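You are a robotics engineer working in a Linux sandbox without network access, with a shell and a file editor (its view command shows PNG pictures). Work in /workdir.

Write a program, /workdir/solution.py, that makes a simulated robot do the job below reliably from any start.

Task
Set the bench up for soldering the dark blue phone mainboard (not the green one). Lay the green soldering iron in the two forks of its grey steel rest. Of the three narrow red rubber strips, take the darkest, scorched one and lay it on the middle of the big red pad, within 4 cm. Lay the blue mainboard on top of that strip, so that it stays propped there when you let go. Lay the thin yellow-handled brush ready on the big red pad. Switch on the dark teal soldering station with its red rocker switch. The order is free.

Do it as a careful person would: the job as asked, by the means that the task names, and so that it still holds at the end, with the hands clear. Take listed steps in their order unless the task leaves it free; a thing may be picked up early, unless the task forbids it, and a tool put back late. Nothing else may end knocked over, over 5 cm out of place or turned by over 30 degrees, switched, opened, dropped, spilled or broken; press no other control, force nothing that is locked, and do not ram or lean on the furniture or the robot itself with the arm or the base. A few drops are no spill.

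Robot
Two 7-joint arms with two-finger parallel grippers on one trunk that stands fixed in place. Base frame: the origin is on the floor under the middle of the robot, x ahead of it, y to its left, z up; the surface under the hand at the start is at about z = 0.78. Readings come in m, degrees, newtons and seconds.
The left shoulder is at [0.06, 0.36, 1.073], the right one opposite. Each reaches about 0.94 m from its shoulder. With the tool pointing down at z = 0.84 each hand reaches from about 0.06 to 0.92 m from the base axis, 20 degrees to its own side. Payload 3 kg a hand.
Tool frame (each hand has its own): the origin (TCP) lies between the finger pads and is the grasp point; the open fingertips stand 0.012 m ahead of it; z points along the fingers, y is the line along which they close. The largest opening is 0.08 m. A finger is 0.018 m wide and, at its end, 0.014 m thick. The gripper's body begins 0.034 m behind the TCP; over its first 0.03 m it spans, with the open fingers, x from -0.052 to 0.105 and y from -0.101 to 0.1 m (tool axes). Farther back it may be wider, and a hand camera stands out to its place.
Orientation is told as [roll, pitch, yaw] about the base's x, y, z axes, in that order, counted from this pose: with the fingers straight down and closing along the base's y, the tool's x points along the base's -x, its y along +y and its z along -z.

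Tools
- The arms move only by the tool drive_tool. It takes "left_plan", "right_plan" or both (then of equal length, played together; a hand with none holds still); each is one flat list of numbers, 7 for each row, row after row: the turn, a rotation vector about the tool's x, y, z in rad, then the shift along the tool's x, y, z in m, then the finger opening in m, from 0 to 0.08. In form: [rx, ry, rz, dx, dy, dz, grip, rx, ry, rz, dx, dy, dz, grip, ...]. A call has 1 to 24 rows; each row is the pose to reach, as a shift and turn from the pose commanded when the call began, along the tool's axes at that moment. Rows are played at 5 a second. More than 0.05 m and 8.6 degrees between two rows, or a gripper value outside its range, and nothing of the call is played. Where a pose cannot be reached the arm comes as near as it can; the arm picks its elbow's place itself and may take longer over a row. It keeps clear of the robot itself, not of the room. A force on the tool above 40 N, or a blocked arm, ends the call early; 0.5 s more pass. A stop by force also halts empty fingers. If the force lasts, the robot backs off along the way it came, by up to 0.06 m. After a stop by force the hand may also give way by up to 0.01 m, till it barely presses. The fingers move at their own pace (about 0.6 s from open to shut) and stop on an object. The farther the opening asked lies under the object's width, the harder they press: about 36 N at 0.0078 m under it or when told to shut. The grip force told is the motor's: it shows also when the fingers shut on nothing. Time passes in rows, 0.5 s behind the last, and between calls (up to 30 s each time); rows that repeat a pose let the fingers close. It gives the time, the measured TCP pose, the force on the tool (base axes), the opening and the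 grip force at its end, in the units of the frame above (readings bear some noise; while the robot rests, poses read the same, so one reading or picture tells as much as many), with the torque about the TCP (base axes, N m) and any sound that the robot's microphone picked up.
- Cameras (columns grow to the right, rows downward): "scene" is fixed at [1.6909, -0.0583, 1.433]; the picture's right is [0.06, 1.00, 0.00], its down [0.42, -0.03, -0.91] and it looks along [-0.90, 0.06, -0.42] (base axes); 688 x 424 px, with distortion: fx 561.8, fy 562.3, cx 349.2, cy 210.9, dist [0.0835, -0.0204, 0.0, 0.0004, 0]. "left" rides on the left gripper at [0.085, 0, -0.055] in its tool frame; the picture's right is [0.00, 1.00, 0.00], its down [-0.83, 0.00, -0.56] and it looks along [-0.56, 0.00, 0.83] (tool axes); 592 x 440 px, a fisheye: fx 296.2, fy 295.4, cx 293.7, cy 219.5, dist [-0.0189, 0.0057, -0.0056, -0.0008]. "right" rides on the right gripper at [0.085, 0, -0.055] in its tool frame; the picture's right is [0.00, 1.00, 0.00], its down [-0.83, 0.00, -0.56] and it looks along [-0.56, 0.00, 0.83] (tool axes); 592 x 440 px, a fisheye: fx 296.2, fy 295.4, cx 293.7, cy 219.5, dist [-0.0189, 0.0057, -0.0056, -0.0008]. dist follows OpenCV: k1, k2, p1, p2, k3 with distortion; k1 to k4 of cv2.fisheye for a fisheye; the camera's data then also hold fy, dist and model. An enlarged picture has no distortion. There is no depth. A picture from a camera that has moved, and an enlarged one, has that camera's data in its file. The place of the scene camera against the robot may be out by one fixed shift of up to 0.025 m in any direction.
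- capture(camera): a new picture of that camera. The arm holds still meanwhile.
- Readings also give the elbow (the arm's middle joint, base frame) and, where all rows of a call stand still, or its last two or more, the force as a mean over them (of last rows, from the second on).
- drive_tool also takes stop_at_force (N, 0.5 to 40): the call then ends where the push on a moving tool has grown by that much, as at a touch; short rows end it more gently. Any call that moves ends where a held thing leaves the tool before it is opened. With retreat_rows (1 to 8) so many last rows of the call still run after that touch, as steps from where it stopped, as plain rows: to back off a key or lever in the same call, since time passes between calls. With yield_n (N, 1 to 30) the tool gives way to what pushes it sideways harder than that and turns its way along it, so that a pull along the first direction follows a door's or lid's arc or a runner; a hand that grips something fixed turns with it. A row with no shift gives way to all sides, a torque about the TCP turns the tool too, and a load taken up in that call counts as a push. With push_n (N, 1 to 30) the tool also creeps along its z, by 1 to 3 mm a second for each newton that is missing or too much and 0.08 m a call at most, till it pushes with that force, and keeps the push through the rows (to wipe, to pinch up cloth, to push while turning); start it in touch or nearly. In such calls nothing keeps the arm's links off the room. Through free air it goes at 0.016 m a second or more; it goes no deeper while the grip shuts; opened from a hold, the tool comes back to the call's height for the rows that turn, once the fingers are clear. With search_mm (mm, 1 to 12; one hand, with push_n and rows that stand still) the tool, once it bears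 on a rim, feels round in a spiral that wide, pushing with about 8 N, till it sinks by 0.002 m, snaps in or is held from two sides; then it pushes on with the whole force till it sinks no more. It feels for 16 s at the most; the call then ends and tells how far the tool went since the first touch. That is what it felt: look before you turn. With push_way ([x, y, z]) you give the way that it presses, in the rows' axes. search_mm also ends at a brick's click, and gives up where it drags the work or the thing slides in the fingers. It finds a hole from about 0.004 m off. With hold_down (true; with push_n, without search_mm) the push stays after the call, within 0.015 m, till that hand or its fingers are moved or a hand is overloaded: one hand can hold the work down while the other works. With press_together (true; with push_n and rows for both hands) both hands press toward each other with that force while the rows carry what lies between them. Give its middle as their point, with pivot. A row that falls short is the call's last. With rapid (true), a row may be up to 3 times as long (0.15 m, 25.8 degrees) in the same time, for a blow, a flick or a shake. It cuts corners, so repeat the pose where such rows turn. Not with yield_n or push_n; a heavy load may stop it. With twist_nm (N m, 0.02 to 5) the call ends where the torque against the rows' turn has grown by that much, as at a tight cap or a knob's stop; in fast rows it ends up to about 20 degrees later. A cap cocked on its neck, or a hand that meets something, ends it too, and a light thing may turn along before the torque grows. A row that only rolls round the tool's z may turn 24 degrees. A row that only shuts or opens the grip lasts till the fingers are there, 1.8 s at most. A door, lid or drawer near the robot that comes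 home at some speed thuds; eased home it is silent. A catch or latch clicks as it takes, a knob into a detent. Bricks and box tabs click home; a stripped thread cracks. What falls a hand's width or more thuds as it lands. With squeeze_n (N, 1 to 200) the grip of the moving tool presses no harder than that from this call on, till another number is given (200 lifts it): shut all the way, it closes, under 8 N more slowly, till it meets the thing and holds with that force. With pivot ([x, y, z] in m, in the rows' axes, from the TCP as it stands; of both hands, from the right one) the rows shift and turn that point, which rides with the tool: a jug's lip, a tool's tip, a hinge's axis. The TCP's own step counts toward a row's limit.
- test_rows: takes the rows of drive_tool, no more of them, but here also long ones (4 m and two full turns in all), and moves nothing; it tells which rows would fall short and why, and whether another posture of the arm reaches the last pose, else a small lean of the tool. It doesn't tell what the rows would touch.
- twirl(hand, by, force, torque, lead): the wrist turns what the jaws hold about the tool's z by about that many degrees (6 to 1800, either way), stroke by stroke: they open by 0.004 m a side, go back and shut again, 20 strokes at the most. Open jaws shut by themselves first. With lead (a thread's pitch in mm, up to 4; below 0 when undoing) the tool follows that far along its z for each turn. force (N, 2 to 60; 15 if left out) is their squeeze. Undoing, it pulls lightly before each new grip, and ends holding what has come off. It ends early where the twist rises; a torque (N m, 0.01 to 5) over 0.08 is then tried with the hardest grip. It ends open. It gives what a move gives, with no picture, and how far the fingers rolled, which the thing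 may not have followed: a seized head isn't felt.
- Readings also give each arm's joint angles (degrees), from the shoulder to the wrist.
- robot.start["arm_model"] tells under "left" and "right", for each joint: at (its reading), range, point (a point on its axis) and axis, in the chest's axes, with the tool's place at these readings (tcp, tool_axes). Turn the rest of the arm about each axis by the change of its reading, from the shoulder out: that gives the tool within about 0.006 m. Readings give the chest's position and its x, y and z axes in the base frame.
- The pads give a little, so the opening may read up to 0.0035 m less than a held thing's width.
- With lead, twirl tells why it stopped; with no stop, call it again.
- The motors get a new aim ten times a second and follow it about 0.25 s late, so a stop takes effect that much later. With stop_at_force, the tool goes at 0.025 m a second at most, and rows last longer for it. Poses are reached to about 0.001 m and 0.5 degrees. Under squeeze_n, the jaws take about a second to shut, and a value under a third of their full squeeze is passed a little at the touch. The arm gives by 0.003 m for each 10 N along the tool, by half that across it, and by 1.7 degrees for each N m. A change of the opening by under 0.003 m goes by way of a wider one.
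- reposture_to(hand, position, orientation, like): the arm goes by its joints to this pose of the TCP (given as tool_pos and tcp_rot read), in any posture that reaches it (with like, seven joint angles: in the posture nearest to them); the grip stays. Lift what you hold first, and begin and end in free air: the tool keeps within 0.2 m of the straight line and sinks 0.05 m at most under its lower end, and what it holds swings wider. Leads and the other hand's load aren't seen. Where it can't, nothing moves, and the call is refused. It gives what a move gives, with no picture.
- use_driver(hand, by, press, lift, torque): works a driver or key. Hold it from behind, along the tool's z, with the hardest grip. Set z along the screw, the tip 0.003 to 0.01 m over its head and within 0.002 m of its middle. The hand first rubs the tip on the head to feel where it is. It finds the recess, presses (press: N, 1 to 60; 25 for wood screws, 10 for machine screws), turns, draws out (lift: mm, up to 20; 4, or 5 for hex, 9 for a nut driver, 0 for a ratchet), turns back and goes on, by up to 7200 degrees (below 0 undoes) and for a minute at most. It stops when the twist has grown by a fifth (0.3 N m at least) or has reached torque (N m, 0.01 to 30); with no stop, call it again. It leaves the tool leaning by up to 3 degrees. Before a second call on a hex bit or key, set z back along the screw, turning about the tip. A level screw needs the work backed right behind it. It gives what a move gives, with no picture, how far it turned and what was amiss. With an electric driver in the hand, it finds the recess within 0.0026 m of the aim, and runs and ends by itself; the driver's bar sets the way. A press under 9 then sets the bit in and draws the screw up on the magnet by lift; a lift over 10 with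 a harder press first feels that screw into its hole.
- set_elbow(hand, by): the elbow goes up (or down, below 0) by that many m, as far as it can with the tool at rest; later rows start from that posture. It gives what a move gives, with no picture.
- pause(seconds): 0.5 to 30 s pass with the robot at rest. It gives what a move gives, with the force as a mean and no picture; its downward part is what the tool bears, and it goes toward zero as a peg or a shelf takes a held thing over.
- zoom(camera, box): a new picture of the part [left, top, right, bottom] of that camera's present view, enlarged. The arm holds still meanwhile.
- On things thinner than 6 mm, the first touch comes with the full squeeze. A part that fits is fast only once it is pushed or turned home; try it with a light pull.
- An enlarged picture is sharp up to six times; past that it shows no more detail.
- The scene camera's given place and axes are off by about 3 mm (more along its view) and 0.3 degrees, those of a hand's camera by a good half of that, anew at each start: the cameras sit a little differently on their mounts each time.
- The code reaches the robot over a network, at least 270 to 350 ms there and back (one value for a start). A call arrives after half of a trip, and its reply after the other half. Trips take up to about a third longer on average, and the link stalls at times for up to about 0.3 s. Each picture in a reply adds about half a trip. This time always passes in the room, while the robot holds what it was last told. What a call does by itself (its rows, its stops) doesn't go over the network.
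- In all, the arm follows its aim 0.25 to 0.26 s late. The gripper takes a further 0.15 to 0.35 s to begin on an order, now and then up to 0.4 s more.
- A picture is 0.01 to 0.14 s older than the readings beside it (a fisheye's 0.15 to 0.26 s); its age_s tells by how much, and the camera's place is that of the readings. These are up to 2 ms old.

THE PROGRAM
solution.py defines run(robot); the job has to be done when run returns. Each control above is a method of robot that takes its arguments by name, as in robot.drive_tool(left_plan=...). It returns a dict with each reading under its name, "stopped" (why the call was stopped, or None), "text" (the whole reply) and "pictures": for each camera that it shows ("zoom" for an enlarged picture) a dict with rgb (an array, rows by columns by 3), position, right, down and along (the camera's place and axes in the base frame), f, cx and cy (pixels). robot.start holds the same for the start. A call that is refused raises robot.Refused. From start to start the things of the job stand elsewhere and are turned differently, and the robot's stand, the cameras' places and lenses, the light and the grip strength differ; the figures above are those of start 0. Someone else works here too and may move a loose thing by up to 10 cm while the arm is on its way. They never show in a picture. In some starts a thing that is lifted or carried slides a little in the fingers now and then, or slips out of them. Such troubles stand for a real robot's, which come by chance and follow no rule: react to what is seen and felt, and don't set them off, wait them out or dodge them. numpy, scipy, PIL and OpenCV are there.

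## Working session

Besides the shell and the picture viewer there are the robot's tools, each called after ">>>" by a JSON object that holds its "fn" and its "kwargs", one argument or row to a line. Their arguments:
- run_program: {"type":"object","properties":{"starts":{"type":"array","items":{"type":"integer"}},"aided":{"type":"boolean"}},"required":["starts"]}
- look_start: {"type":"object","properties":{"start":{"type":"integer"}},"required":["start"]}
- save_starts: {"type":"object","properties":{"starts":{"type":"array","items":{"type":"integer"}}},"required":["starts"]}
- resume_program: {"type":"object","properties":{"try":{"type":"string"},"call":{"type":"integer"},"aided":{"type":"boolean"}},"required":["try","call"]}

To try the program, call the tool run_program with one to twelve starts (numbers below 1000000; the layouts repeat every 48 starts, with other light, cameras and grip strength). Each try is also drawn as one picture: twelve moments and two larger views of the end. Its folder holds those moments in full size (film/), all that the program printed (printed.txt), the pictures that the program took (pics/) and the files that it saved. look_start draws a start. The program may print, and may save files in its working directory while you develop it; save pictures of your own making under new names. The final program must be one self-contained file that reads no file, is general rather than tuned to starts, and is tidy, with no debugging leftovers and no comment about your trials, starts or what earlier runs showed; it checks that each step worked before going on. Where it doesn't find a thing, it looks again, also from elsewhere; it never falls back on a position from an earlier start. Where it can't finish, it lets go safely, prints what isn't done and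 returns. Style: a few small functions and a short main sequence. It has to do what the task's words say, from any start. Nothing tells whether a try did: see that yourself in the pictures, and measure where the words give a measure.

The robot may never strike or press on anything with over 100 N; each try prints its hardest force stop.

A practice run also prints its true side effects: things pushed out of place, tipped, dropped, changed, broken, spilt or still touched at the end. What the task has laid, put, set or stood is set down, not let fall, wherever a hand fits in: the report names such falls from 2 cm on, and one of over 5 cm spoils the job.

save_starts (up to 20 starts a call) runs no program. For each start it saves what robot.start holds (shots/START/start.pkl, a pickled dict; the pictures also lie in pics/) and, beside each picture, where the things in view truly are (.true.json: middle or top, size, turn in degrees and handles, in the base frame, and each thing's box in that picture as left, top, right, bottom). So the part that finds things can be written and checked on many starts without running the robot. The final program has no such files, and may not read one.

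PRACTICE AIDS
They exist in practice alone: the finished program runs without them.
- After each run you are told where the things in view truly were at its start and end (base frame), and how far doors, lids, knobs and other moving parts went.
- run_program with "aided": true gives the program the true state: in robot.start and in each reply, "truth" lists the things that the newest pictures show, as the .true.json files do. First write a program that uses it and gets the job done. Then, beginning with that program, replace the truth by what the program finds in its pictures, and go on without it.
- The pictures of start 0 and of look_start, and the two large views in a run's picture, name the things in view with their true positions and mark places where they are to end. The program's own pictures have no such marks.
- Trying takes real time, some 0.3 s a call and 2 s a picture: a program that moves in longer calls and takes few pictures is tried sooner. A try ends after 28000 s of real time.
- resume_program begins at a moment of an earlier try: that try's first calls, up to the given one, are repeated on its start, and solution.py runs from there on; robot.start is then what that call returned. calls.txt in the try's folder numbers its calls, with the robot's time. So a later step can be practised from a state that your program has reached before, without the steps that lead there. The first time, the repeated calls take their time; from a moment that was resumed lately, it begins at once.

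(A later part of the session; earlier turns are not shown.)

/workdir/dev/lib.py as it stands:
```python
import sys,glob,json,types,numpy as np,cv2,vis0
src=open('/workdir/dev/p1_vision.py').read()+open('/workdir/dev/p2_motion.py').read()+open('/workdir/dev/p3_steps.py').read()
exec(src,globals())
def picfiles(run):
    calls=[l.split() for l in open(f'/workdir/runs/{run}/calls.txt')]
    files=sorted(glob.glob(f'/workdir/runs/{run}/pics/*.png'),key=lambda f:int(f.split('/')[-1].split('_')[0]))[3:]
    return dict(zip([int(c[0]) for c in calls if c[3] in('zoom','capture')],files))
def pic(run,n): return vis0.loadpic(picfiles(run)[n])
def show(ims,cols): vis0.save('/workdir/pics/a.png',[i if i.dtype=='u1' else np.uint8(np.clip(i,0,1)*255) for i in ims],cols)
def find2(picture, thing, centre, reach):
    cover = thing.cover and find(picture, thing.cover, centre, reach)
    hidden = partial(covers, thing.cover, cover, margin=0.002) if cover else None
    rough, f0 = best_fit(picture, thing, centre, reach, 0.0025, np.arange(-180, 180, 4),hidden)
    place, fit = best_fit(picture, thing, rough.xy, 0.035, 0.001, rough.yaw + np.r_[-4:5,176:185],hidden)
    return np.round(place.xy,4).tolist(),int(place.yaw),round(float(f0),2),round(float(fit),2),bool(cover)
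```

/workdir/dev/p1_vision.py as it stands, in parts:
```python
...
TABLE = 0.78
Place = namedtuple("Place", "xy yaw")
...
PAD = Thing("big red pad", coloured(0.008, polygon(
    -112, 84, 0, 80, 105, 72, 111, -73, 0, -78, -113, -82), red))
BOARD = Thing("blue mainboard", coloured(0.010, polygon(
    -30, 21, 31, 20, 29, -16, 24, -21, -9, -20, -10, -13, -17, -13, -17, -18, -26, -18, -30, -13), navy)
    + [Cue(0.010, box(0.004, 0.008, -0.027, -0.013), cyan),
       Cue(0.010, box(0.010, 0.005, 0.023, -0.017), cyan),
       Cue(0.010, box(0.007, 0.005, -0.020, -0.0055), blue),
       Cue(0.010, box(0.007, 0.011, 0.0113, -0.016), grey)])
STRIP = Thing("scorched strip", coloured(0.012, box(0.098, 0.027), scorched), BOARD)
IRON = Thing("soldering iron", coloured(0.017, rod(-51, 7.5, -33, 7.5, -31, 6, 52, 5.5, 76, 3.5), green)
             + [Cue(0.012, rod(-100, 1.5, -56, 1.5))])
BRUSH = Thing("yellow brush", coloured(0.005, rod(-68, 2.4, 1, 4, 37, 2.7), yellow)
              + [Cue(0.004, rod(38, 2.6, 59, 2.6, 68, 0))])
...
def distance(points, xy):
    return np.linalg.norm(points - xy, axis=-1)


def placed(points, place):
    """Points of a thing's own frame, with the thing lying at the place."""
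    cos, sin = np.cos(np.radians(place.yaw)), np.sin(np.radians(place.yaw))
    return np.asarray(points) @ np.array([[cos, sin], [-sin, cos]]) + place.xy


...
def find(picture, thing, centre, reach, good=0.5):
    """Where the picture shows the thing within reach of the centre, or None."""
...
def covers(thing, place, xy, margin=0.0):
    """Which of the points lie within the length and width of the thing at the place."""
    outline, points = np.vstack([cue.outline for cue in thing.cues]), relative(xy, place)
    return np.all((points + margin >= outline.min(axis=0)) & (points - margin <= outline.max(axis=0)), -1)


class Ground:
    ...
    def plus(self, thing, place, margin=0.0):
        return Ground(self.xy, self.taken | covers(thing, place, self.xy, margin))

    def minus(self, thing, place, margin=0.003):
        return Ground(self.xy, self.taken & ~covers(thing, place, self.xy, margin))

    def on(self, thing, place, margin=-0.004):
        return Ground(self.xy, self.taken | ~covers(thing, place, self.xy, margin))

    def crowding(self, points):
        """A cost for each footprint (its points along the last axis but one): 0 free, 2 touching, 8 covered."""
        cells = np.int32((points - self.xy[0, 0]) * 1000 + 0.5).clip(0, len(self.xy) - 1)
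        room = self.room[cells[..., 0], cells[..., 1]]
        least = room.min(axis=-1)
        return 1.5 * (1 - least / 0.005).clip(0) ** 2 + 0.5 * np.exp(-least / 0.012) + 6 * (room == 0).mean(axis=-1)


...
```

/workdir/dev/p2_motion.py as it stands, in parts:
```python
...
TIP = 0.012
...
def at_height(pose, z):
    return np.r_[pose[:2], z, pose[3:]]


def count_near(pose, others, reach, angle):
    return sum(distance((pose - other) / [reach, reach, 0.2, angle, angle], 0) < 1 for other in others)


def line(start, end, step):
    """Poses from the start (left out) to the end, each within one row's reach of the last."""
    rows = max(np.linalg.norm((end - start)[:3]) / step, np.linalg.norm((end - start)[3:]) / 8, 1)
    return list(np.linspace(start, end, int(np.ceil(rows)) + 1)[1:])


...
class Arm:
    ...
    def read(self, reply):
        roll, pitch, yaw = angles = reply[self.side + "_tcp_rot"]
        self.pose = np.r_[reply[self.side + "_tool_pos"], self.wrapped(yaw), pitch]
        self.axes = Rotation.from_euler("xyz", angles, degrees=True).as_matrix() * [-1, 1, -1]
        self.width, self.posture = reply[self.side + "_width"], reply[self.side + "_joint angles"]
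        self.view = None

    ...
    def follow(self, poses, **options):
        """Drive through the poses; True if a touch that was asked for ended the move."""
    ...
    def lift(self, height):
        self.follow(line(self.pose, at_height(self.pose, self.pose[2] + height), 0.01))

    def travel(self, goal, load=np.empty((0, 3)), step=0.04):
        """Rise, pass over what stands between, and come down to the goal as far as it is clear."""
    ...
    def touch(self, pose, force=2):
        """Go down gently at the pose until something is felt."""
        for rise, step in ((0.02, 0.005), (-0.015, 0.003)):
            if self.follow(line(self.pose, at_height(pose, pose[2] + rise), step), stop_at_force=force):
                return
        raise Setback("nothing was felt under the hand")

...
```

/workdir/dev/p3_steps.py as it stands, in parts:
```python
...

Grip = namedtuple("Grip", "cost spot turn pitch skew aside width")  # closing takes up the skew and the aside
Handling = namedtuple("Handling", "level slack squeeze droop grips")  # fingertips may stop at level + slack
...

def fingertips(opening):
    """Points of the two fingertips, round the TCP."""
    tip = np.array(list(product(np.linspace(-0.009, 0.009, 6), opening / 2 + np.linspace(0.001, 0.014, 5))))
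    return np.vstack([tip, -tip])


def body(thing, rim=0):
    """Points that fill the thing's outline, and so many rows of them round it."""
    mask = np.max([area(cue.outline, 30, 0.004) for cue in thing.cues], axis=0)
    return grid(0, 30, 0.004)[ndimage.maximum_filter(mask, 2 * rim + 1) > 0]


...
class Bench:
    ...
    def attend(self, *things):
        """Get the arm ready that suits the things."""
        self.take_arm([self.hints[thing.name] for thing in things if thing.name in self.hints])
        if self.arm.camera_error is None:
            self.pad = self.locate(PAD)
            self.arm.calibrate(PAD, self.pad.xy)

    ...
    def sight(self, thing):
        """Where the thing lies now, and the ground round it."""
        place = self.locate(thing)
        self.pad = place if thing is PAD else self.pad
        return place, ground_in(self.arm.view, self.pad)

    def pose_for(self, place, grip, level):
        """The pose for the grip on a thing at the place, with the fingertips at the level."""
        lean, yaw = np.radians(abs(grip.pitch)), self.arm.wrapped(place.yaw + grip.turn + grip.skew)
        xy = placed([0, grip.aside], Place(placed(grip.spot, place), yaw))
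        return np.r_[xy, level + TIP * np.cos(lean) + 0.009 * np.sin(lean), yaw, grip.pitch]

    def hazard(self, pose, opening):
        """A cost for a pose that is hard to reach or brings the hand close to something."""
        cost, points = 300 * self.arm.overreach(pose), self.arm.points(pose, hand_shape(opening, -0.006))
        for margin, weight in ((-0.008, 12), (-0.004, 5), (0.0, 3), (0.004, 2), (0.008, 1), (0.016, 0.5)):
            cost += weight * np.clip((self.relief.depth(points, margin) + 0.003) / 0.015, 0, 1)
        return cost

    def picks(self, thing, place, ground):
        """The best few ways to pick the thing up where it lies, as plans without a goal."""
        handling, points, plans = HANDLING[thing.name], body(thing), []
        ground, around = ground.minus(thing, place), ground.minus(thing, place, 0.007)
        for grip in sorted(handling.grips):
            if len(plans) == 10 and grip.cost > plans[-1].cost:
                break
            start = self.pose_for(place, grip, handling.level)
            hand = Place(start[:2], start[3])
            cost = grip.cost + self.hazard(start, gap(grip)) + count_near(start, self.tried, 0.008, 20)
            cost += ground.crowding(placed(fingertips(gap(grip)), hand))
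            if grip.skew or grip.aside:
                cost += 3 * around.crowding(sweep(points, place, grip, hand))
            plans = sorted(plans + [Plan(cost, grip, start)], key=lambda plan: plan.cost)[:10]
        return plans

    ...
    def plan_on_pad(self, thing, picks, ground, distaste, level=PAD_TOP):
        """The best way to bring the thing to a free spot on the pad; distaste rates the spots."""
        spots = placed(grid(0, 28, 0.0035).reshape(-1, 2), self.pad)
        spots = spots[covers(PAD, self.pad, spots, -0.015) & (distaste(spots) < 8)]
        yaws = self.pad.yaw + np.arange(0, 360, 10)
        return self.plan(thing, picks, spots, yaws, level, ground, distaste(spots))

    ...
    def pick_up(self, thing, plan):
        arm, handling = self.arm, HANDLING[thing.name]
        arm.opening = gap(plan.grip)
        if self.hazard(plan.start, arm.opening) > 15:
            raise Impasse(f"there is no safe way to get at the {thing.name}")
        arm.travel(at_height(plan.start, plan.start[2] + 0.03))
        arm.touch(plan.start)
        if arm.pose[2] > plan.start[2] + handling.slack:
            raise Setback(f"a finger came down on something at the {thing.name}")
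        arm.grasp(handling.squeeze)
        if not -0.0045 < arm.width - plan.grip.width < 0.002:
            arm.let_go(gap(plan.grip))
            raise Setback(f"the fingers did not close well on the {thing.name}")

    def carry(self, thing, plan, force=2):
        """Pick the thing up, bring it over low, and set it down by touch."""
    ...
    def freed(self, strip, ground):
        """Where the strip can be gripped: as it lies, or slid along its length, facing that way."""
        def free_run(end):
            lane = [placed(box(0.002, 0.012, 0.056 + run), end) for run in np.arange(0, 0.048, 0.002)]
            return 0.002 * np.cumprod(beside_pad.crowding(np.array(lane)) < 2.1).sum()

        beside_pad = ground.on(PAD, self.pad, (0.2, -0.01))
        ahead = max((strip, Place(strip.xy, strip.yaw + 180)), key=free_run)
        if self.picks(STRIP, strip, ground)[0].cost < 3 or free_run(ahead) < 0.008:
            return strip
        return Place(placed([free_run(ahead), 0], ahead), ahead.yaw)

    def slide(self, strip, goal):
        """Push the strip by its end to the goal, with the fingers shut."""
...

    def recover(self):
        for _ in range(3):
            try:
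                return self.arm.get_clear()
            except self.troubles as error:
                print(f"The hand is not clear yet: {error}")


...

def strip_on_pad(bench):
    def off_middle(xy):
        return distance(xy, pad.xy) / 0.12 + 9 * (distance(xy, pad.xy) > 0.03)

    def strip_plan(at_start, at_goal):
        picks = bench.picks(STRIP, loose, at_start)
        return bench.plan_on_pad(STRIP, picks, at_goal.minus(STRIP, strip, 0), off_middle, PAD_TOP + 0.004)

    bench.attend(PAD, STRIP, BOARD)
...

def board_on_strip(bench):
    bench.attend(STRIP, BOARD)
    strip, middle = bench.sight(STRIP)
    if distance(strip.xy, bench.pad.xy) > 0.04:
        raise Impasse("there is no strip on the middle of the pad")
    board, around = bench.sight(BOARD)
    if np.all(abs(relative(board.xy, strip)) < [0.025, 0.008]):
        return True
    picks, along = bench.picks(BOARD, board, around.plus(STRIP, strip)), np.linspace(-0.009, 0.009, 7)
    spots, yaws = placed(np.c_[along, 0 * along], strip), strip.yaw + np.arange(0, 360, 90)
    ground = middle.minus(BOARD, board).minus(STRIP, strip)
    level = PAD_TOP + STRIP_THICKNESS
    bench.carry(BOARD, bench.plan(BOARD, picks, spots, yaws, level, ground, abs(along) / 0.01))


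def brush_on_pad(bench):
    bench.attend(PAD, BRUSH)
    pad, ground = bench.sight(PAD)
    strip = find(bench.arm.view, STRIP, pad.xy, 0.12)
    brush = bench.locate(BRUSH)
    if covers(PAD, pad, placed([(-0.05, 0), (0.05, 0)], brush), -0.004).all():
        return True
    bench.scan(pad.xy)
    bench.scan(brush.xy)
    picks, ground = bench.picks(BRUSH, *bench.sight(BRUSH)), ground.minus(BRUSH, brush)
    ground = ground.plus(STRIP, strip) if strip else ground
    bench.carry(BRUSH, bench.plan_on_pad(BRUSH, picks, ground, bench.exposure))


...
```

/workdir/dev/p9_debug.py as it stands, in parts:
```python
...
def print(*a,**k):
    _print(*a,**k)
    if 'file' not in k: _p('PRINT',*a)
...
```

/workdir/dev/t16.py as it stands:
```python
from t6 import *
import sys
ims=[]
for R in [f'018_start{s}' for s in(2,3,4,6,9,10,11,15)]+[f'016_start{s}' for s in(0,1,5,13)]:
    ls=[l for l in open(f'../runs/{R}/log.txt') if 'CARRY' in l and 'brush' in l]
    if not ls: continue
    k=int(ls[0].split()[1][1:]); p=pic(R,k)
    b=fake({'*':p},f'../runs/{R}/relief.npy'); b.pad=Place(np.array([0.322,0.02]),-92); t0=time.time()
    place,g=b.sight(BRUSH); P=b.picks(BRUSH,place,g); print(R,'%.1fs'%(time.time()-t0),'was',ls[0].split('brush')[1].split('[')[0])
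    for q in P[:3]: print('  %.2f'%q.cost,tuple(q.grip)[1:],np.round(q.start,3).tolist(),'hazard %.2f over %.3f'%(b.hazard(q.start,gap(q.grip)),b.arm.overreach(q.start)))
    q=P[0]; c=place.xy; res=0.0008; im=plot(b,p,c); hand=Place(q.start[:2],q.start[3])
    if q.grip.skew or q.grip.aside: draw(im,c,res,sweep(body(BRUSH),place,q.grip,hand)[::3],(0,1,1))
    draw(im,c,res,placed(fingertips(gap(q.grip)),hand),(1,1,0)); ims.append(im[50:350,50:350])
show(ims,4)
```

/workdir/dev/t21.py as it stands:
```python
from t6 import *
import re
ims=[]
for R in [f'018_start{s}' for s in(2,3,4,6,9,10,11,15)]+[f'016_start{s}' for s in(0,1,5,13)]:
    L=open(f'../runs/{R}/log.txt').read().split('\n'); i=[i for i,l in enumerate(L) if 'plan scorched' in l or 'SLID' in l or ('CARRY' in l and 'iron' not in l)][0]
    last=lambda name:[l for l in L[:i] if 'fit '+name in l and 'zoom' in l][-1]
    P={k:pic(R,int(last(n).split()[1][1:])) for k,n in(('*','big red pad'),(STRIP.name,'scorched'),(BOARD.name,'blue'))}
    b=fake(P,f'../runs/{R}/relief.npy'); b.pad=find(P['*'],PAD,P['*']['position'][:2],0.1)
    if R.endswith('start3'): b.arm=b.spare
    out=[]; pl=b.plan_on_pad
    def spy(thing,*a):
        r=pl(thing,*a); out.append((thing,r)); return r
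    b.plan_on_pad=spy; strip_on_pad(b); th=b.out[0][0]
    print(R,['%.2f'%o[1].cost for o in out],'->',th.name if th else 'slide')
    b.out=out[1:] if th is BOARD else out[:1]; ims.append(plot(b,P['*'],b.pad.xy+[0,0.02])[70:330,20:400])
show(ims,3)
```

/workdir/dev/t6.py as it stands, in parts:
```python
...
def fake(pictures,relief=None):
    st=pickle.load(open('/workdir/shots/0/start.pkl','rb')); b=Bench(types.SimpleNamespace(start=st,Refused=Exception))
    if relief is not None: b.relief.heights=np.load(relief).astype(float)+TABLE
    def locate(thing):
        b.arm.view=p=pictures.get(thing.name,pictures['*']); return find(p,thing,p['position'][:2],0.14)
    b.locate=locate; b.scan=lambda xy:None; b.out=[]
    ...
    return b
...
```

View /workdir/pics/a.png

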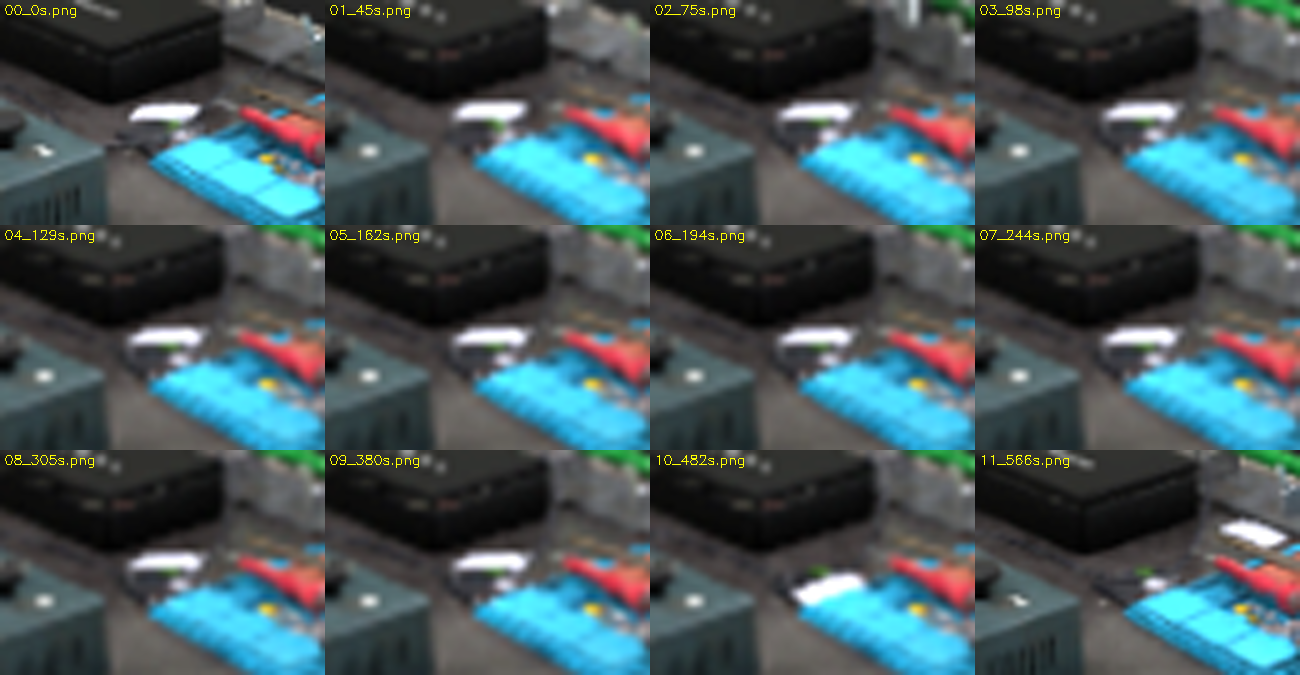

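```bash
cd /workdir && grep -n "!!\|RESULT" runs/022_start48/log.txt | cut -c1-170 | awk '$2>330' | head -20; for r in 015_start0 015_start48 015_start96; do echo $r; ls runs/$r/film | tr '\n' ' '; grep -c "!!" runs/$r/log.txt; done
```

```text
120: 332.9 #157 RESULT (14, 0) 180 dz 0.2 w 42.0 42.0 down 0.3 off [1.0, 0.0] -1
130: 360.4 #171 RESULT (18, 0) 180 dz 0.5 w 41.9 41.9 down 0.2 off [0.0, 0.0] -1
133: 369.1 #174 !! [0.3627, 0.0503, 0.8003] [0.0, 0.0, 178.9] 0.0522 stopped in row 9 (left hand): the force on the tool passed its limit at 40 N (the readings are from a
141: 388.6 #185 RESULT (22, 0) 180 dz 0.3 w 42.2 42.2 down 0.3 off [2.5, 1.5] -4
151: 422.1 #200 RESULT (0, -12) 90 dz 1.8 w 6.1 6.3 down 2.2 off [-11.5, 1.5] -1
161: 449.3 #214 RESULT (0, -8) 90 dz 0.6 w 60.1 60.1 down 0.2 off [1.0, -2.5] 3
171: 476.9 #228 RESULT (0, -4) 90 dz 0.3 w 60.0 60.0 down 0.3 off [0.0, -1.0] 3
181: 504.1 #242 RESULT (0, 12) 90 dz 0.2 w 61.5 61.5 down 0.1 off [-1.0, 0.0] -1
191: 531.9 #256 RESULT (0, 15) 90 dz 0.0 w 61.8 61.8 down 0.2 off [0.0, -1.0] 0
197: 549.2 #263 RESULT drag 3 0.8023 [1.5, 13.5] -1
203: 565.8 #270 RESULT drag 8 0.8024 [1.0, 12.5] 0
015_start0
00_0s.png 01_20s.png 02_44s.png 03_68s.png 04_91s.png 05_110s.png 06_140s.png 07_166s.png 08_198s.png 09_239s.png 10_297s.png 11_335s.png 015_start48
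00_0s.png 01_19s.png 02_42s.png 03_61s.png 04_80s.png 05_107s.png 06_127s.png 07_159s.png 08_189s.png 09_224s.png 10_277s.png 11_311s.png 015_start96
00_0s.png 01_19s.png 02_38s.png 03_54s.png 04_74s.png 05_95s.png 06_114s.png 07_137s.png 08_164s.png 09_199s.png 10_236s.png 11_264s.png grep: runs/015_start0/log.txt: No such file or directory
grep: runs/015_start48/log.txt: No such file or directory
grep: runs/015_start96/log.txt: No such file or directory
```

```bash
cd /workdir && for r in runs/0{16,18,21}_*; do awk -v r=$r '/CARRY/{c=$0} /left the tool/{split(c,a," "); print r, a[1],a[5],a[6], "->", $1, $4,$5,$6}' $r/log.txt; done | head -40; grep -h "PRINT" runs/021_*/log.txt | cut -d' ' -f3- | sed 's/^.*PRINT//' | cut -c1-90 | sort | uniq -c
```

```text
runs/016_start13 117.7 blue mainboard -> 136.2 [0.392, -0.0161, 0.8195]
runs/016_start13 117.7 blue mainboard -> 136.2 strip_on_pad: stopped in
runs/016_start3 1192.0 yellow brush -> 1206.9 [0.5941, 0.3598, 0.7925]
runs/016_start3 1192.0 yellow brush -> 1206.9 brush_on_pad: stopped in
runs/018_start4 78.5 soldering iron -> 96.8 [0.3227, -0.1235, 0.8473]
runs/018_start4 78.5 soldering iron -> 96.8 iron_on_rest: stopped in
runs/018_start4 1066.6 blue mainboard -> 1084.5 [0.3713, 0.0486, 0.8286]
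runs/018_start4 1066.6 blue mainboard -> 1084.5 board_on_strip: stopped in
runs/018_start4 1098.9 blue mainboard -> 1113.5 [0.3483, 0.0592, 0.827]
runs/018_start4 1098.9 blue mainboard -> 1113.5 board_on_strip: stopped in
runs/018_start4 1126.6 blue mainboard -> 1141.8 [0.356, 0.0628, 0.8271]
runs/018_start4 1126.6 blue mainboard -> 1141.8 board_on_strip: stopped in
runs/018_start6 304.1 blue mainboard -> 326.0 [0.3188, -0.0494, 0.8313]
runs/018_start6 304.1 blue mainboard -> 326.0 strip_on_pad: stopped in
runs/021_start6 210.1 blue mainboard -> 230.1 [0.3991, 0.0537, 0.8294]
runs/021_start6 210.1 blue mainboard -> 230.1 board_on_strip: stopped in
runs/021_start8 139.8 scorched strip -> 164.7 [0.391, -0.0172, 0.8118]
runs/021_start8 139.8 scorched strip -> 164.7 strip_on_pad: stopped in
      1  Not done: board on strip
      7  The bench is set up.
     14  board_on_strip: a finger came down on something at the blue mainboard
      1  board_on_strip: stopped in row 5 (left hand): the held thing left the tool; the commanded
      1  board_on_strip: the fingers did not close well on the blue mainboard
      1  strip_on_pad: stopped in row 6 (left hand): the held thing left the tool; the commanded p
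```

```bash
cd /workdir && mkdir -p dev/old2 && cp dev/p[123]_*.py dev/old2/ && python - <<'E'
import re
p='dev/p1_vision.py'; s=open(p).read()
s=s.replace('''    """Which of the points lie within the length and width of the thing at the place."""
    outline, points''','''    """Which of the points lie within the length and width of the thing at the place, if it has one."""
    if place is None:
        return np.zeros(np.shape(xy)[:-1], bool)
    outline, points''')
open(p,'w').write(s)

p='dev/p3_steps.py'; s=open(p).read()
a=s.index('Grip = namedtuple'); b=s.index('def fingertips')
s=s[:a]+'''Grip = namedtuple("Grip", "cost spot turn pitch skew aside width play")  # closing takes up the skew and the aside
Handling = namedtuple("Handling", "slack squeeze droop grips")  # slack: how far above the ground the fingers may stop
Plan = namedtuple("Plan", "cost grip start goal place", defaults=[None, None])


def grips(along, width, turns=(0, 180), pitches=(0,), skews=(0,), asides=(0,), across=(0,), play=11, lever=50, cost=0):
    """Ways to hold a thing, from millimetres in its own frame; plain ones near its middle cost least."""
    return [Grip(cost + np.abs([x / lever, y / lever, aside / 20, pitch / 60, skew / 30]).sum(),
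                 (x / 1000, y / 1000), turn, pitch, skew, aside / 1000, width / 1000, play / 1000)
            for x, y, turn, pitch, skew, aside in product(along, across, turns, pitches, skews, asides)]


def brush_grips(spacing, **options):
    return [grip for x in range(-60, 61, spacing) for grip in grips(
        [x], np.interp(x, (-68, 1, 37), (4.8, 8, 5.4)), pitches=(0, -12, 12, -20, 20, -27, 27), **options)]


PAD_TOP, SEAT_TOP, STRIP_THICKNESS = TABLE + 0.008, TABLE + 0.024, 0.008
FINGER_ROOM = (0.004, 0.02)  # kept free at the ends and sides of a thing that is still to be gripped
HANDLING = {
    IRON.name: Handling(0.008, 200, 0, grips(range(0, 21, 5), 12)),
    STRIP.name: Handling(0.0018, 200, 0.4, grips(range(-20, 21, 4), 27, lever=10)),
    BOARD.name: Handling(0.0018, 15, 0, grips(range(-15, 19, 3), 43.7) + grips(range(-12, 16, 3), 43.7, play=5, cost=0.6)
                         + grips([0], 63, (90, 270), across=range(0, 16, 3), cost=1.5)),
    BRUSH.name: Handling(0.0035, 200, 0.4, brush_grips(6, skews=range(-45, 46, 15)) + brush_grips(6, play=3, cost=0.4)
                         + brush_grips(12, skews=range(-45, 46, 15), asides=(-24, -12, 12, 24)))}


def gap(grip):
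    """How far the fingers open to go down round the thing."""
    skew = np.radians(abs(grip.skew))
    return grip.width / np.cos(skew) + 0.018 * np.tan(skew) + 2 * abs(grip.aside) + grip.play


'''+s[b:]

s=s.replace('''        handling, points, plans = HANDLING[thing.name], body(thing), []
        ground, around = ground.minus(thing, place), ground.minus(thing, place, 0.007)
        for grip in sorted(handling.grips):
            if len(plans) == 10 and grip.cost > plans[-1].cost:
                break
            start = self.pose_for(place, grip, handling.level)
            hand = Place(start[:2], start[3])
            cost = grip.cost + self.hazard(start, gap(grip)) + count_near(start, self.tried, 0.008, 20)
            cost += ground.crowding(placed(fingertips(gap(grip)), hand))
''','''        points, plans = body(thing), []
        ground, around = ground.minus(thing, place), ground.minus(thing, place, 0.007)
        for grip in sorted(HANDLING[thing.name].grips):
            if len(plans) == 10 and grip.cost > plans[-1].cost:
                break
            on_pad = covers(PAD, self.pad, placed(grip.spot, place), 0.025)
            start = self.pose_for(place, grip, PAD_TOP if on_pad else TABLE)
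            hand = Place(start[:2], start[3])
            cost = grip.cost + self.hazard(start, gap(grip)) + 1.5 * count_near(start, self.tried, 0.008, 20)
            cost += 2 * ground.crowding(placed(fingertips(gap(grip)), hand))
''')
s=s.replace('''        if arm.pose[2] > plan.start[2] + handling.slack:
''','''        failures = count_near(plan.start, self.tried[:-1], 0.02, 400)
        if arm.pose[2] > plan.start[2] + handling.slack + 0.0015 * failures:
''')
s=s.replace("np.arange(0, 0.048, 0.002)","np.arange(0, 0.062, 0.002)")
s=s.replace("[0].cost < 3 or free_run","[0].cost < 4 or free_run")
s=s.replace('''    def recover(self):
''','''    def roomier(self, board, ground):
        """Where the board is best gripped: as it lies, or drawn a little way over the pad."""
        def cost(place):
            lane = [placed(body(BOARD), Place(xy, board.yaw)) for xy in np.linspace(board.xy, place.xy, 4)[1:]]
            return (2 + distance(place.xy, board.xy) / 0.04 + 2 * floor.crowding(np.vstack(lane))
                    + self.picks(BOARD, place, bare)[0].cost)

        bare, as_it_lies = ground.minus(BOARD, board), self.picks(BOARD, board, ground)[0].cost
        if as_it_lies < 4:
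            return board
        floor = bare.on(PAD, self.pad)
        best = min((Place(placed([way, 0], Place(board.xy, heading)), board.yaw)
                    for way, heading in product((0.012, 0.024, 0.036), range(0, 360, 30))), key=cost)
        return best if cost(best) < as_it_lies else board

    def move_board(self, board, ground, plan):
        """Carry the board as planned or, if it is hemmed in, draw it free under the shut fingertips."""
        arm, goal = self.arm, self.roomier(board, ground)
        if goal is board:
            return self.carry(BOARD, plan)
        top, arm.opening = np.r_[board.xy, PAD_TOP + TIP + 0.003, plan.start[3], 0], 0
        way = (goal.xy - board.xy) * (1 + 0.006 / distance(goal.xy, board.xy))  # the board lags behind
        arm.travel(at_height(top, top[2] + 0.025))
        arm.touch(top)
        arm.follow([arm.pose] * 3 + line(arm.pose, arm.pose + [*way, 0, 0, 0], 0.003), push_n=3)
        arm.lift(0.03)

    def recover(self):
''')
a=s.index('def strip_on_pad'); b=s.index('def board_on_strip')
s=s[:a]+'''def strip_plan(bench, strip, beside, middle):
    """The best way to bring the strip to the middle of the pad, given the ground at both ends."""
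    def off_middle(xy):
        return distance(xy, bench.pad.xy) / 0.12 + 9 * (distance(xy, bench.pad.xy) > 0.03)

    return bench.plan_on_pad(STRIP, bench.picks(STRIP, strip, beside), middle, off_middle, PAD_TOP + 0.004)


def board_gives_way(bench, strip, loose, direct, beside, middle):
    """Lay the board aside if it lies on the strip or hinders the direct plan for it; True if so."""
    board, around = bench.sight(BOARD)
    bare, points = middle.minus(BOARD, board), placed(body(BOARD), board)
    afterwards = strip_plan(bench, loose, beside.minus(BOARD, board), bare)
    left_over = bare.plus(STRIP, strip).plus(STRIP, loose, FINGER_ROOM).plus(STRIP, afterwards.place, FINGER_ROOM)
    picks = bench.picks(BOARD, board, around.plus(STRIP, strip))
    aside = bench.plan_on_pad(BOARD, picks, left_over, bench.exposure)
    detour = 0.5 + aside.cost - picks[0].cost + 3 * bench.carried.count(BOARD.name)
    shared = points[covers(STRIP, strip, points, -0.003)]
    needed = around.crowding(shared) > 5 if len(shared) else detour + afterwards.cost < direct.cost
    if needed:
        bench.move_board(board, around.plus(STRIP, strip), aside)
    return needed


def strip_on_pad(bench):
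    bench.attend(PAD, STRIP, BOARD)
    pad, middle = bench.sight(PAD)
    board = find(bench.arm.view, BOARD, pad.xy, 0.15)
    strip, beside = bench.sight(STRIP)
    if distance(strip.xy, pad.xy) < 0.036:
        return True
    beside, middle = beside.minus(STRIP, strip), middle.minus(STRIP, strip, 0)
    loose = bench.freed(strip, beside.minus(BOARD, board))
    direct = strip_plan(bench, loose, beside, middle.plus(BOARD, board, FINGER_ROOM))
    if board and board_gives_way(bench, strip, loose, direct, beside, middle):
        return False
    if loose is strip:
        bench.carry(STRIP, direct)
    else:
        bench.slide(strip, loose)


'''+s[b:]
s=s.replace('''    picks, along = bench.picks(BOARD, board, around.plus(STRIP, strip)), np.linspace(-0.009, 0.009, 7)
    spots, yaws = placed(np.c_[along, 0 * along], strip), strip.yaw + np.arange(0, 360, 90)
    ground = middle.minus(BOARD, board).minus(STRIP, strip)
    level = PAD_TOP + STRIP_THICKNESS
    bench.carry(BOARD, bench.plan(BOARD, picks, spots, yaws, level, ground, abs(along) / 0.01))
''','''    around, along = around.plus(STRIP, strip), np.linspace(-0.009, 0.009, 7)
    spots, yaws = placed(np.c_[along, 0 * along], strip), strip.yaw + np.arange(0, 360, 90)
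    plan = bench.plan(BOARD, bench.picks(BOARD, board, around), spots, yaws, PAD_TOP + STRIP_THICKNESS,
                      middle.minus(BOARD, board).minus(STRIP, strip), abs(along) / 0.01)
    bench.move_board(board, around, plan)
''')
s=s.replace('''    picks, ground = bench.picks(BRUSH, *bench.sight(BRUSH)), ground.minus(BRUSH, brush)
    ground = ground.plus(STRIP, strip) if strip else ground
''','''    picks, ground = bench.picks(BRUSH, *bench.sight(BRUSH)), ground.minus(BRUSH, brush).plus(STRIP, strip)
''')
open(p,'w').write(s)
E
cd dev && sed -i "s/for R in \[f'018_start{s}' for s in(2,3,4,6,9,10,11,15)\]+\[f'016_start{s}' for s in(0,1,5,13)\]:/for R in [f'018_start{s}' for s in(9,10,11,15)]+[f'016_start{s}' for s in(0,1,5,13)]+[f'021_start{s}' for s in (2,3,4,7,8,12,14)]:/" t16.py t21.py && python t16.py
```

```text
018_start9 11.2s was  4.75 ((0.03, 0.0), 0, 0, 45, 0, 0.007) 
  4.51 ((0.036, 0.0), 0, 0, 30, -0.024, np.float64(0.005472222222222222), 0.011) [0.833, 0.376, 0.792, -44.0, 0.0] hazard 0.94 over 0.000
  5.20 ((0.0, 0.0), 0, 0, -30, 0.0, np.float64(0.007953623188405798), 0.011) [0.84, 0.427, 0.792, -104.0, 0.0] hazard 3.50 over 0.000
  5.27 ((0.036, 0.0), 0, -12, 30, -0.024, np.float64(0.005472222222222222), 0.011) [0.833, 0.376, 0.794, -44.0, -12.0] hazard 1.50 over 0.000
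018_start10 1.9s was  1.45 ((0.0, 0.0), 0, 0, 0, 0, 0.007) 
  0.83 ((0.006, 0.0), 0, 0, 0, 0.0, np.float64(0.0076388888888888895), 0.011) [0.695, 0.16, 0.792, -87.0, 0.0] hazard 0.32 over 0.000
  0.91 ((0.0, 0.0), 0, 0, 0, 0.0, np.float64(0.007953623188405798), 0.011) [0.695, 0.166, 0.792, -87.0, 0.0] hazard 0.32 over 0.000
  0.98 ((0.006, 0.0), 0, -12, 0, 0.0, np.float64(0.0076388888888888895), 0.011) [0.695, 0.16, 0.794, -87.0, -12.0] hazard 0.27 over 0.000
018_start11 10.1s was  11.68 ((0.06, 0.0), 0, 20, 0, -0.012, 0.007) 
  10.27 ((0.06, 0.0), 0, 20, 0, -0.012, np.float64(0.0054), 0.011) [0.748, 0.459, 0.794, -1.0, 20.0] hazard 6.50 over 0.000
  10.27 ((0.06, 0.0), 180, -20, 0, 0.012, np.float64(0.0054), 0.011) [0.748, 0.459, 0.794, -181.0, -20.0] hazard 6.50 over 0.000
  13.75 ((0.06, 0.0), 0, 27, 0, -0.012, np.float64(0.0054), 0.011) [0.748, 0.459, 0.795, -1.0, 27.0] hazard 9.86 over 0.011
018_start15 1.6s was  1.70 ((-0.018, 0.0), 0, 0, 0, 0, 0.007) 
  1.11 ((-0.006, 0.0), 0, -12, 0, 0.0, np.float64(0.00767536231884058), 0.011) [0.636, 0.271, 0.794, -97.0, -12.0] hazard 0.07 over 0.000
  1.11 ((-0.006, 0.0), 180, 12, 0, 0.0, np.float64(0.00767536231884058), 0.011) [0.636, 0.271, 0.794, 83.0, 12.0] hazard 0.07 over 0.000
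  1.11 ((0.0, 0.0), 0, -12, 0, 0.0, np.float64(0.007953623188405798), 0.011) [0.636, 0.265, 0.794, -97.0, -12.0] hazard 0.25 over 0.000
016_start0 1.2s was  1.07 ((0.006, 0.0), 180, -12, 0, 0.007) 
  0.34 ((0.0, 0.0), 180, -12, 0, 0.0, np.float64(0.007953623188405798), 0.011) [0.855, 0.25, 0.794, -68.0, -12.0] hazard 0.04 over 0.000
  0.38 ((0.006, 0.0), 180, -12, 0, 0.0, np.float64(0.0076388888888888895), 0.011) [0.853, 0.255, 0.794, -68.0, -12.0] hazard 0.00 over 0.000
  0.43 ((0.0, 0.0), 180, -20, 0, 0.0, np.float64(0.007953623188405798), 0.011) [0.855, 0.25, 0.794, -68.0, -20.0] hazard 0.00 over 0.000
016_start1 1.8s was  1.23 ((-0.012, 0.0), 180, 24, 0, 0.007) 
  0.63 ((-0.006, 0.0), 180, 27, 0, 0.0, np.float64(0.00767536231884058), 0.011) [0.896, 0.187, 0.795, -175.0, 27.0] hazard 0.00 over 0.000
  0.75 ((-0.012, 0.0), 180, 27, 0, 0.0, np.float64(0.007397101449275362), 0.011) [0.89, 0.186, 0.795, -175.0, 27.0] hazard 0.00 over 0.000
  0.87 ((-0.018, 0.0), 180, 27, 0, 0.0, np.float64(0.007118840579710145), 0.011) [0.884, 0.186, 0.795, -175.0, 27.0] hazard 0.00 over 0.000
016_start5 10.5s was  2.63 ((0.0, 0.0), 0, 24, 45, 0.007) 
  5.10 ((0.048, 0.0), 180, -20, -15, -0.012, np.float64(0.0054), 0.011) [0.869, 0.331, 0.794, -66.0, -20.0] hazard 1.50 over 0.000
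  5.52 ((0.036, 0.0), 180, -27, -15, -0.012, np.float64(0.005472222222222222), 0.011) [0.876, 0.322, 0.795, -66.0, -27.0] hazard 2.21 over 0.001
  5.52 ((0.012, 0.0), 180, -27, -15, -0.024, np.float64(0.007205555555555555), 0.011) [0.88, 0.299, 0.795, -66.0, -27.0] hazard 1.79 over 0.004
016_start13 8.6s was  3.96 ((0.0, 0.0), 0, 12, 15, 0.007) 
  4.48 ((0.012, 0.0), 0, 12, 15, 0.0, np.float64(0.007205555555555555), 0.011) [0.855, 0.33, 0.794, 103.0, 12.0] hazard 1.43 over 0.002
  4.71 ((0.006, 0.0), 0, 12, 15, 0.0, np.float64(0.0076388888888888895), 0.011) [0.855, 0.324, 0.794, 103.0, 12.0] hazard 0.97 over 0.002
  4.92 ((0.006, 0.0), 0, 20, 15, 0.0, np.float64(0.0076388888888888895), 0.011) [0.855, 0.324, 0.794, 103.0, 20.0] hazard 1.05 over 0.000
021_start2 3.3s was  2.68 ((0.0, 0.0), 0, 20, 30, 0.0, 0.007) 
  2.07 ((0.012, 0.0), 0, 12, 30, 0.0, np.float64(0.007205555555555555), 0.011) [0.821, 0.324, 0.794, -89.0, 12.0] hazard 0.00 over 0.000
  2.07 ((0.012, 0.0), 180, -12, 30, 0.0, np.float64(0.007205555555555555), 0.011) [0.821, 0.324, 0.794, 91.0, -12.0] hazard 0.00 over 0.000
  2.08 ((0.0, 0.0), 0, 0, 45, 0.0, np.float64(0.007953623188405798), 0.011) [0.827, 0.334, 0.792, -74.0, 0.0] hazard 0.00 over 0.000
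021_start3 9.4s was  7.83 ((0.048, 0.0), 0, -12, 30, 0.0, 0.007) 
  8.80 ((0.048, 0.0), 0, -12, 30, 0.012, np.float64(0.0054), 0.011) [0.868, 0.505, 0.794, -21.0, -12.0] hazard 4.52 over 0.003
  9.64 ((0.012, 0.0), 0, 0, 15, -0.024, np.float64(0.007205555555555555), 0.011) [0.826, 0.502, 0.792, -36.0, 0.0] hazard 6.50 over 0.000
  9.95 ((0.048, 0.0), 0, -12, 15, -0.012, np.float64(0.0054), 0.011) [0.856, 0.484, 0.794, -36.0, -12.0] hazard 6.50 over 0.000
021_start4 6.6s was  3.89 ((-0.006, 0.0), 0, 0, 0, 0.0, 0.007) 
  2.50 ((0.054, 0.0), 0, 0, 0, 0.0, np.float64(0.0054), 0.003) [0.648, 0.246, 0.792, -88.0, 0.0] hazard 0.19 over 0.000
  2.50 ((0.054, 0.0), 180, 0, 0, 0.0, np.float64(0.0054), 0.003) [0.648, 0.246, 0.792, 92.0, 0.0] hazard 0.19 over 0.000
  2.59 ((0.054, 0.0), 0, -12, 0, 0.0, np.float64(0.0054), 0.003) [0.648, 0.246, 0.794, -88.0, -12.0] hazard 0.07 over 0.000
021_start7 3.0s was  1.99 ((-0.024, 0.0), 180, -12, 0, 0.0, 0.007) 
  1.41 ((-0.012, 0.0), 180, 20, 0, 0.0, np.float64(0.007397101449275362), 0.011) [0.761, 0.187, 0.794, -89.0, 20.0] hazard 0.67 over 0.000
  1.44 ((-0.012, 0.0), 180, 12, 0, 0.0, np.float64(0.007397101449275362), 0.011) [0.761, 0.187, 0.794, -89.0, 12.0] hazard 0.84 over 0.000
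  1.48 ((-0.012, 0.0), 180, 27, 0, 0.0, np.float64(0.007397101449275362), 0.011) [0.761, 0.187, 0.795, -89.0, 27.0] hazard 0.63 over 0.000
021_start8 9.1s was  4.40 ((0.06, 0.0), 0, 0, 0, 0.0, 0.007) 
  3.24 ((0.054, 0.0), 0, 0, 0, 0.0, np.float64(0.0054), 0.003) [0.697, 0.195, 0.792, -88.0, 0.0] hazard 0.02 over 0.000
  3.30 ((0.048, 0.0), 0, 0, 0, 0.0, np.float64(0.0054), 0.003) [0.697, 0.201, 0.792, -88.0, 0.0] hazard 0.02 over 0.000
  3.36 ((0.06, 0.0), 0, 0, 0, 0.0, np.float64(0.0054), 0.003) [0.697, 0.189, 0.792, -88.0, 0.0] hazard 0.02 over 0.000
021_start12 8.0s was  4.37 ((0.024, 0.0), 0, 12, 0, 0.0, 0.007) 
  2.74 ((0.054, 0.0), 0, 0, 0, 0.0, np.float64(0.0054), 0.003) [0.699, 0.246, 0.792, -88.0, 0.0] hazard 0.00 over 0.000
  2.74 ((0.054, 0.0), 180, 0, 0, 0.0, np.float64(0.0054), 0.003) [0.699, 0.246, 0.792, 92.0, 0.0] hazard 0.00 over 0.000
  2.82 ((0.048, 0.0), 0, 0, 0, 0.0, np.float64(0.0054), 0.003) [0.699, 0.252, 0.792, -88.0, 0.0] hazard 0.20 over 0.000
021_start14 2.7s was  1.67 ((-0.024, 0.0), 180, 0, 0, 0.0, 0.007) 
  1.28 ((-0.036, 0.0), 0, 0, 0, 0.0, np.float64(0.006284057971014493), 0.011) [0.689, 0.223, 0.792, 90.0, 0.0] hazard 0.00 over 0.000
  1.28 ((-0.036, 0.0), 180, 0, 0, 0.0, np.float64(0.006284057971014493), 0.011) [0.689, 0.223, 0.792, -90.0, 0.0] hazard 0.00 over 0.000
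  1.35 ((-0.042, 0.0), 0, 0, 0, 0.0, np.float64(0.006005797101449275), 0.011) [0.689, 0.217, 0.792, 90.0, 0.0] hazard 0.00 over 0.000
```

View /workdir/pics/a.png

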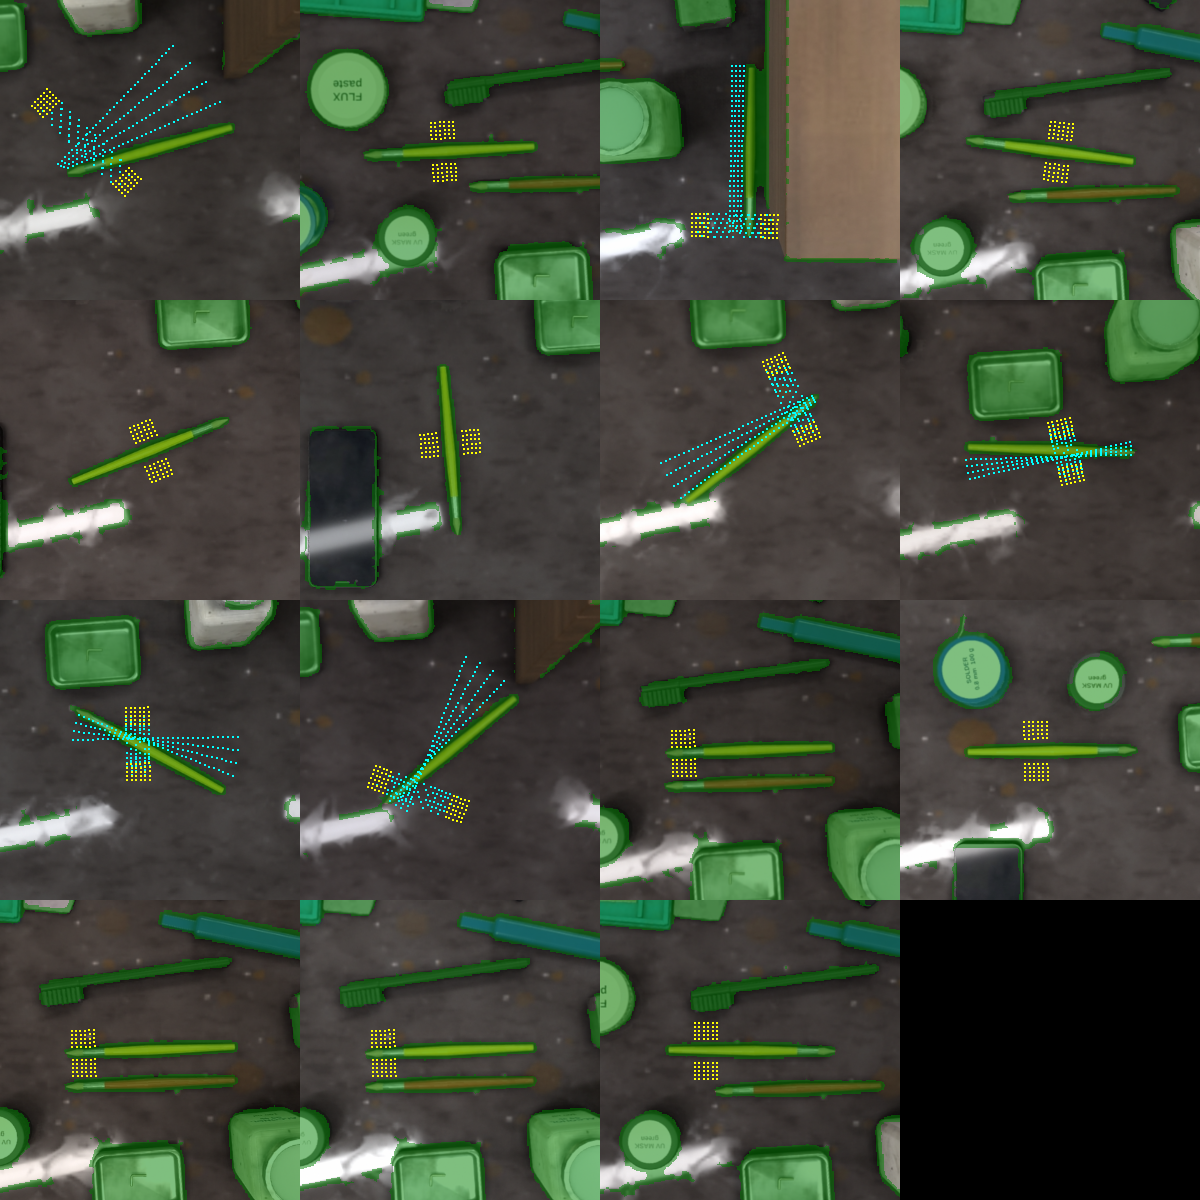

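```bash
cd /workdir/dev && python - <<'E'
from t6 import *
for R in ('021_start4','021_start8','021_start12'):
    ls=[l for l in open(f'../runs/{R}/log.txt') if 'CARRY' in l and 'brush' in l]
    k=int(ls[0].split()[1][1:]); p=pic(R,k)
    b=fake({'*':p},f'../runs/{R}/relief.npy'); b.pad=Place(np.array([0.322,0.02]),-92)
    place,g=b.sight(BRUSH); g=g.minus(BRUSH,place); out=[]
    for G in brush_grips(6,play=3):
        if G.turn==0 and G.pitch==0:
            s=b.pose_for(place,G,TABLE); pts=placed(fingertips(gap(G)),Place(s[:2],s[3]))
            c=np.int32((pts-g.xy[0,0])*1000+.5); out.append('%d:%.1f/%.1f'%(G.spot[0]*1000,g.room[c[:,0],c[:,1]].min()*1000,b.hazard(s,gap(G))))
    print(R,' '.join(out))
    # mask profile across
    for x in (-0.03,0,0.03):
        pts=placed(np.c_[np.full(45,x),np.arange(-5,40)/1000],place); c=np.int32((pts-g.xy[0,0])*1000+.5); print('   ',''.join('#' if t else '.' for t in g.taken[c[:,0],c[:,1]]))
E
```

```text
021_start4 -60:3.0/23.5 -54:3.0/23.5 -48:3.0/23.5 -42:2.0/11.5 -36:2.0/6.5 -30:1.0/1.9 -24:1.0/0.5 -18:1.0/0.1 -12:1.0/0.0 -6:1.0/0.2 0:0.0/0.5 6:0.0/1.2 12:1.0/1.2 18:1.0/2.3 24:1.0/1.2 30:1.0/1.2 36:2.0/0.5 42:2.0/0.2 48:3.2/0.1 54:4.0/0.2 60:4.0/1.2
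    ..........................############.......
    .........................##############......
    .........................############........
021_start8 -60:3.0/23.5 -54:3.0/23.5 -48:3.0/23.5 -42:2.0/13.1 -36:2.0/6.5 -30:1.0/2.9 -24:1.0/2.7 -18:1.0/2.5 -12:0.0/2.5 -6:0.0/2.5 0:1.0/2.5 6:0.0/2.5 12:1.0/2.5 18:1.0/2.5 24:1.0/2.5 30:1.0/2.5 36:2.0/1.1 42:2.0/0.4 48:2.0/0.0 54:2.2/0.0 60:2.2/0.0
    ..........................############.......
    .........................##############......
    .........................############........
021_start12 -60:4.0/23.5 -54:3.6/23.5 -48:3.0/23.5 -42:2.8/16.4 -36:2.2/6.5 -30:2.0/4.2 -24:1.0/3.5 -18:1.0/2.5 -12:1.0/2.5 -6:1.0/2.2 0:0.0/2.2 6:1.0/2.2 12:1.0/1.4 18:1.0/2.2 24:1.0/1.4 30:1.0/2.2 36:2.0/1.4 42:2.0/0.2 48:3.0/0.2 54:3.0/0.0 60:3.0/0.0
    ...........................###########.......
    ..........................##############.....
    .........................#############.......
```

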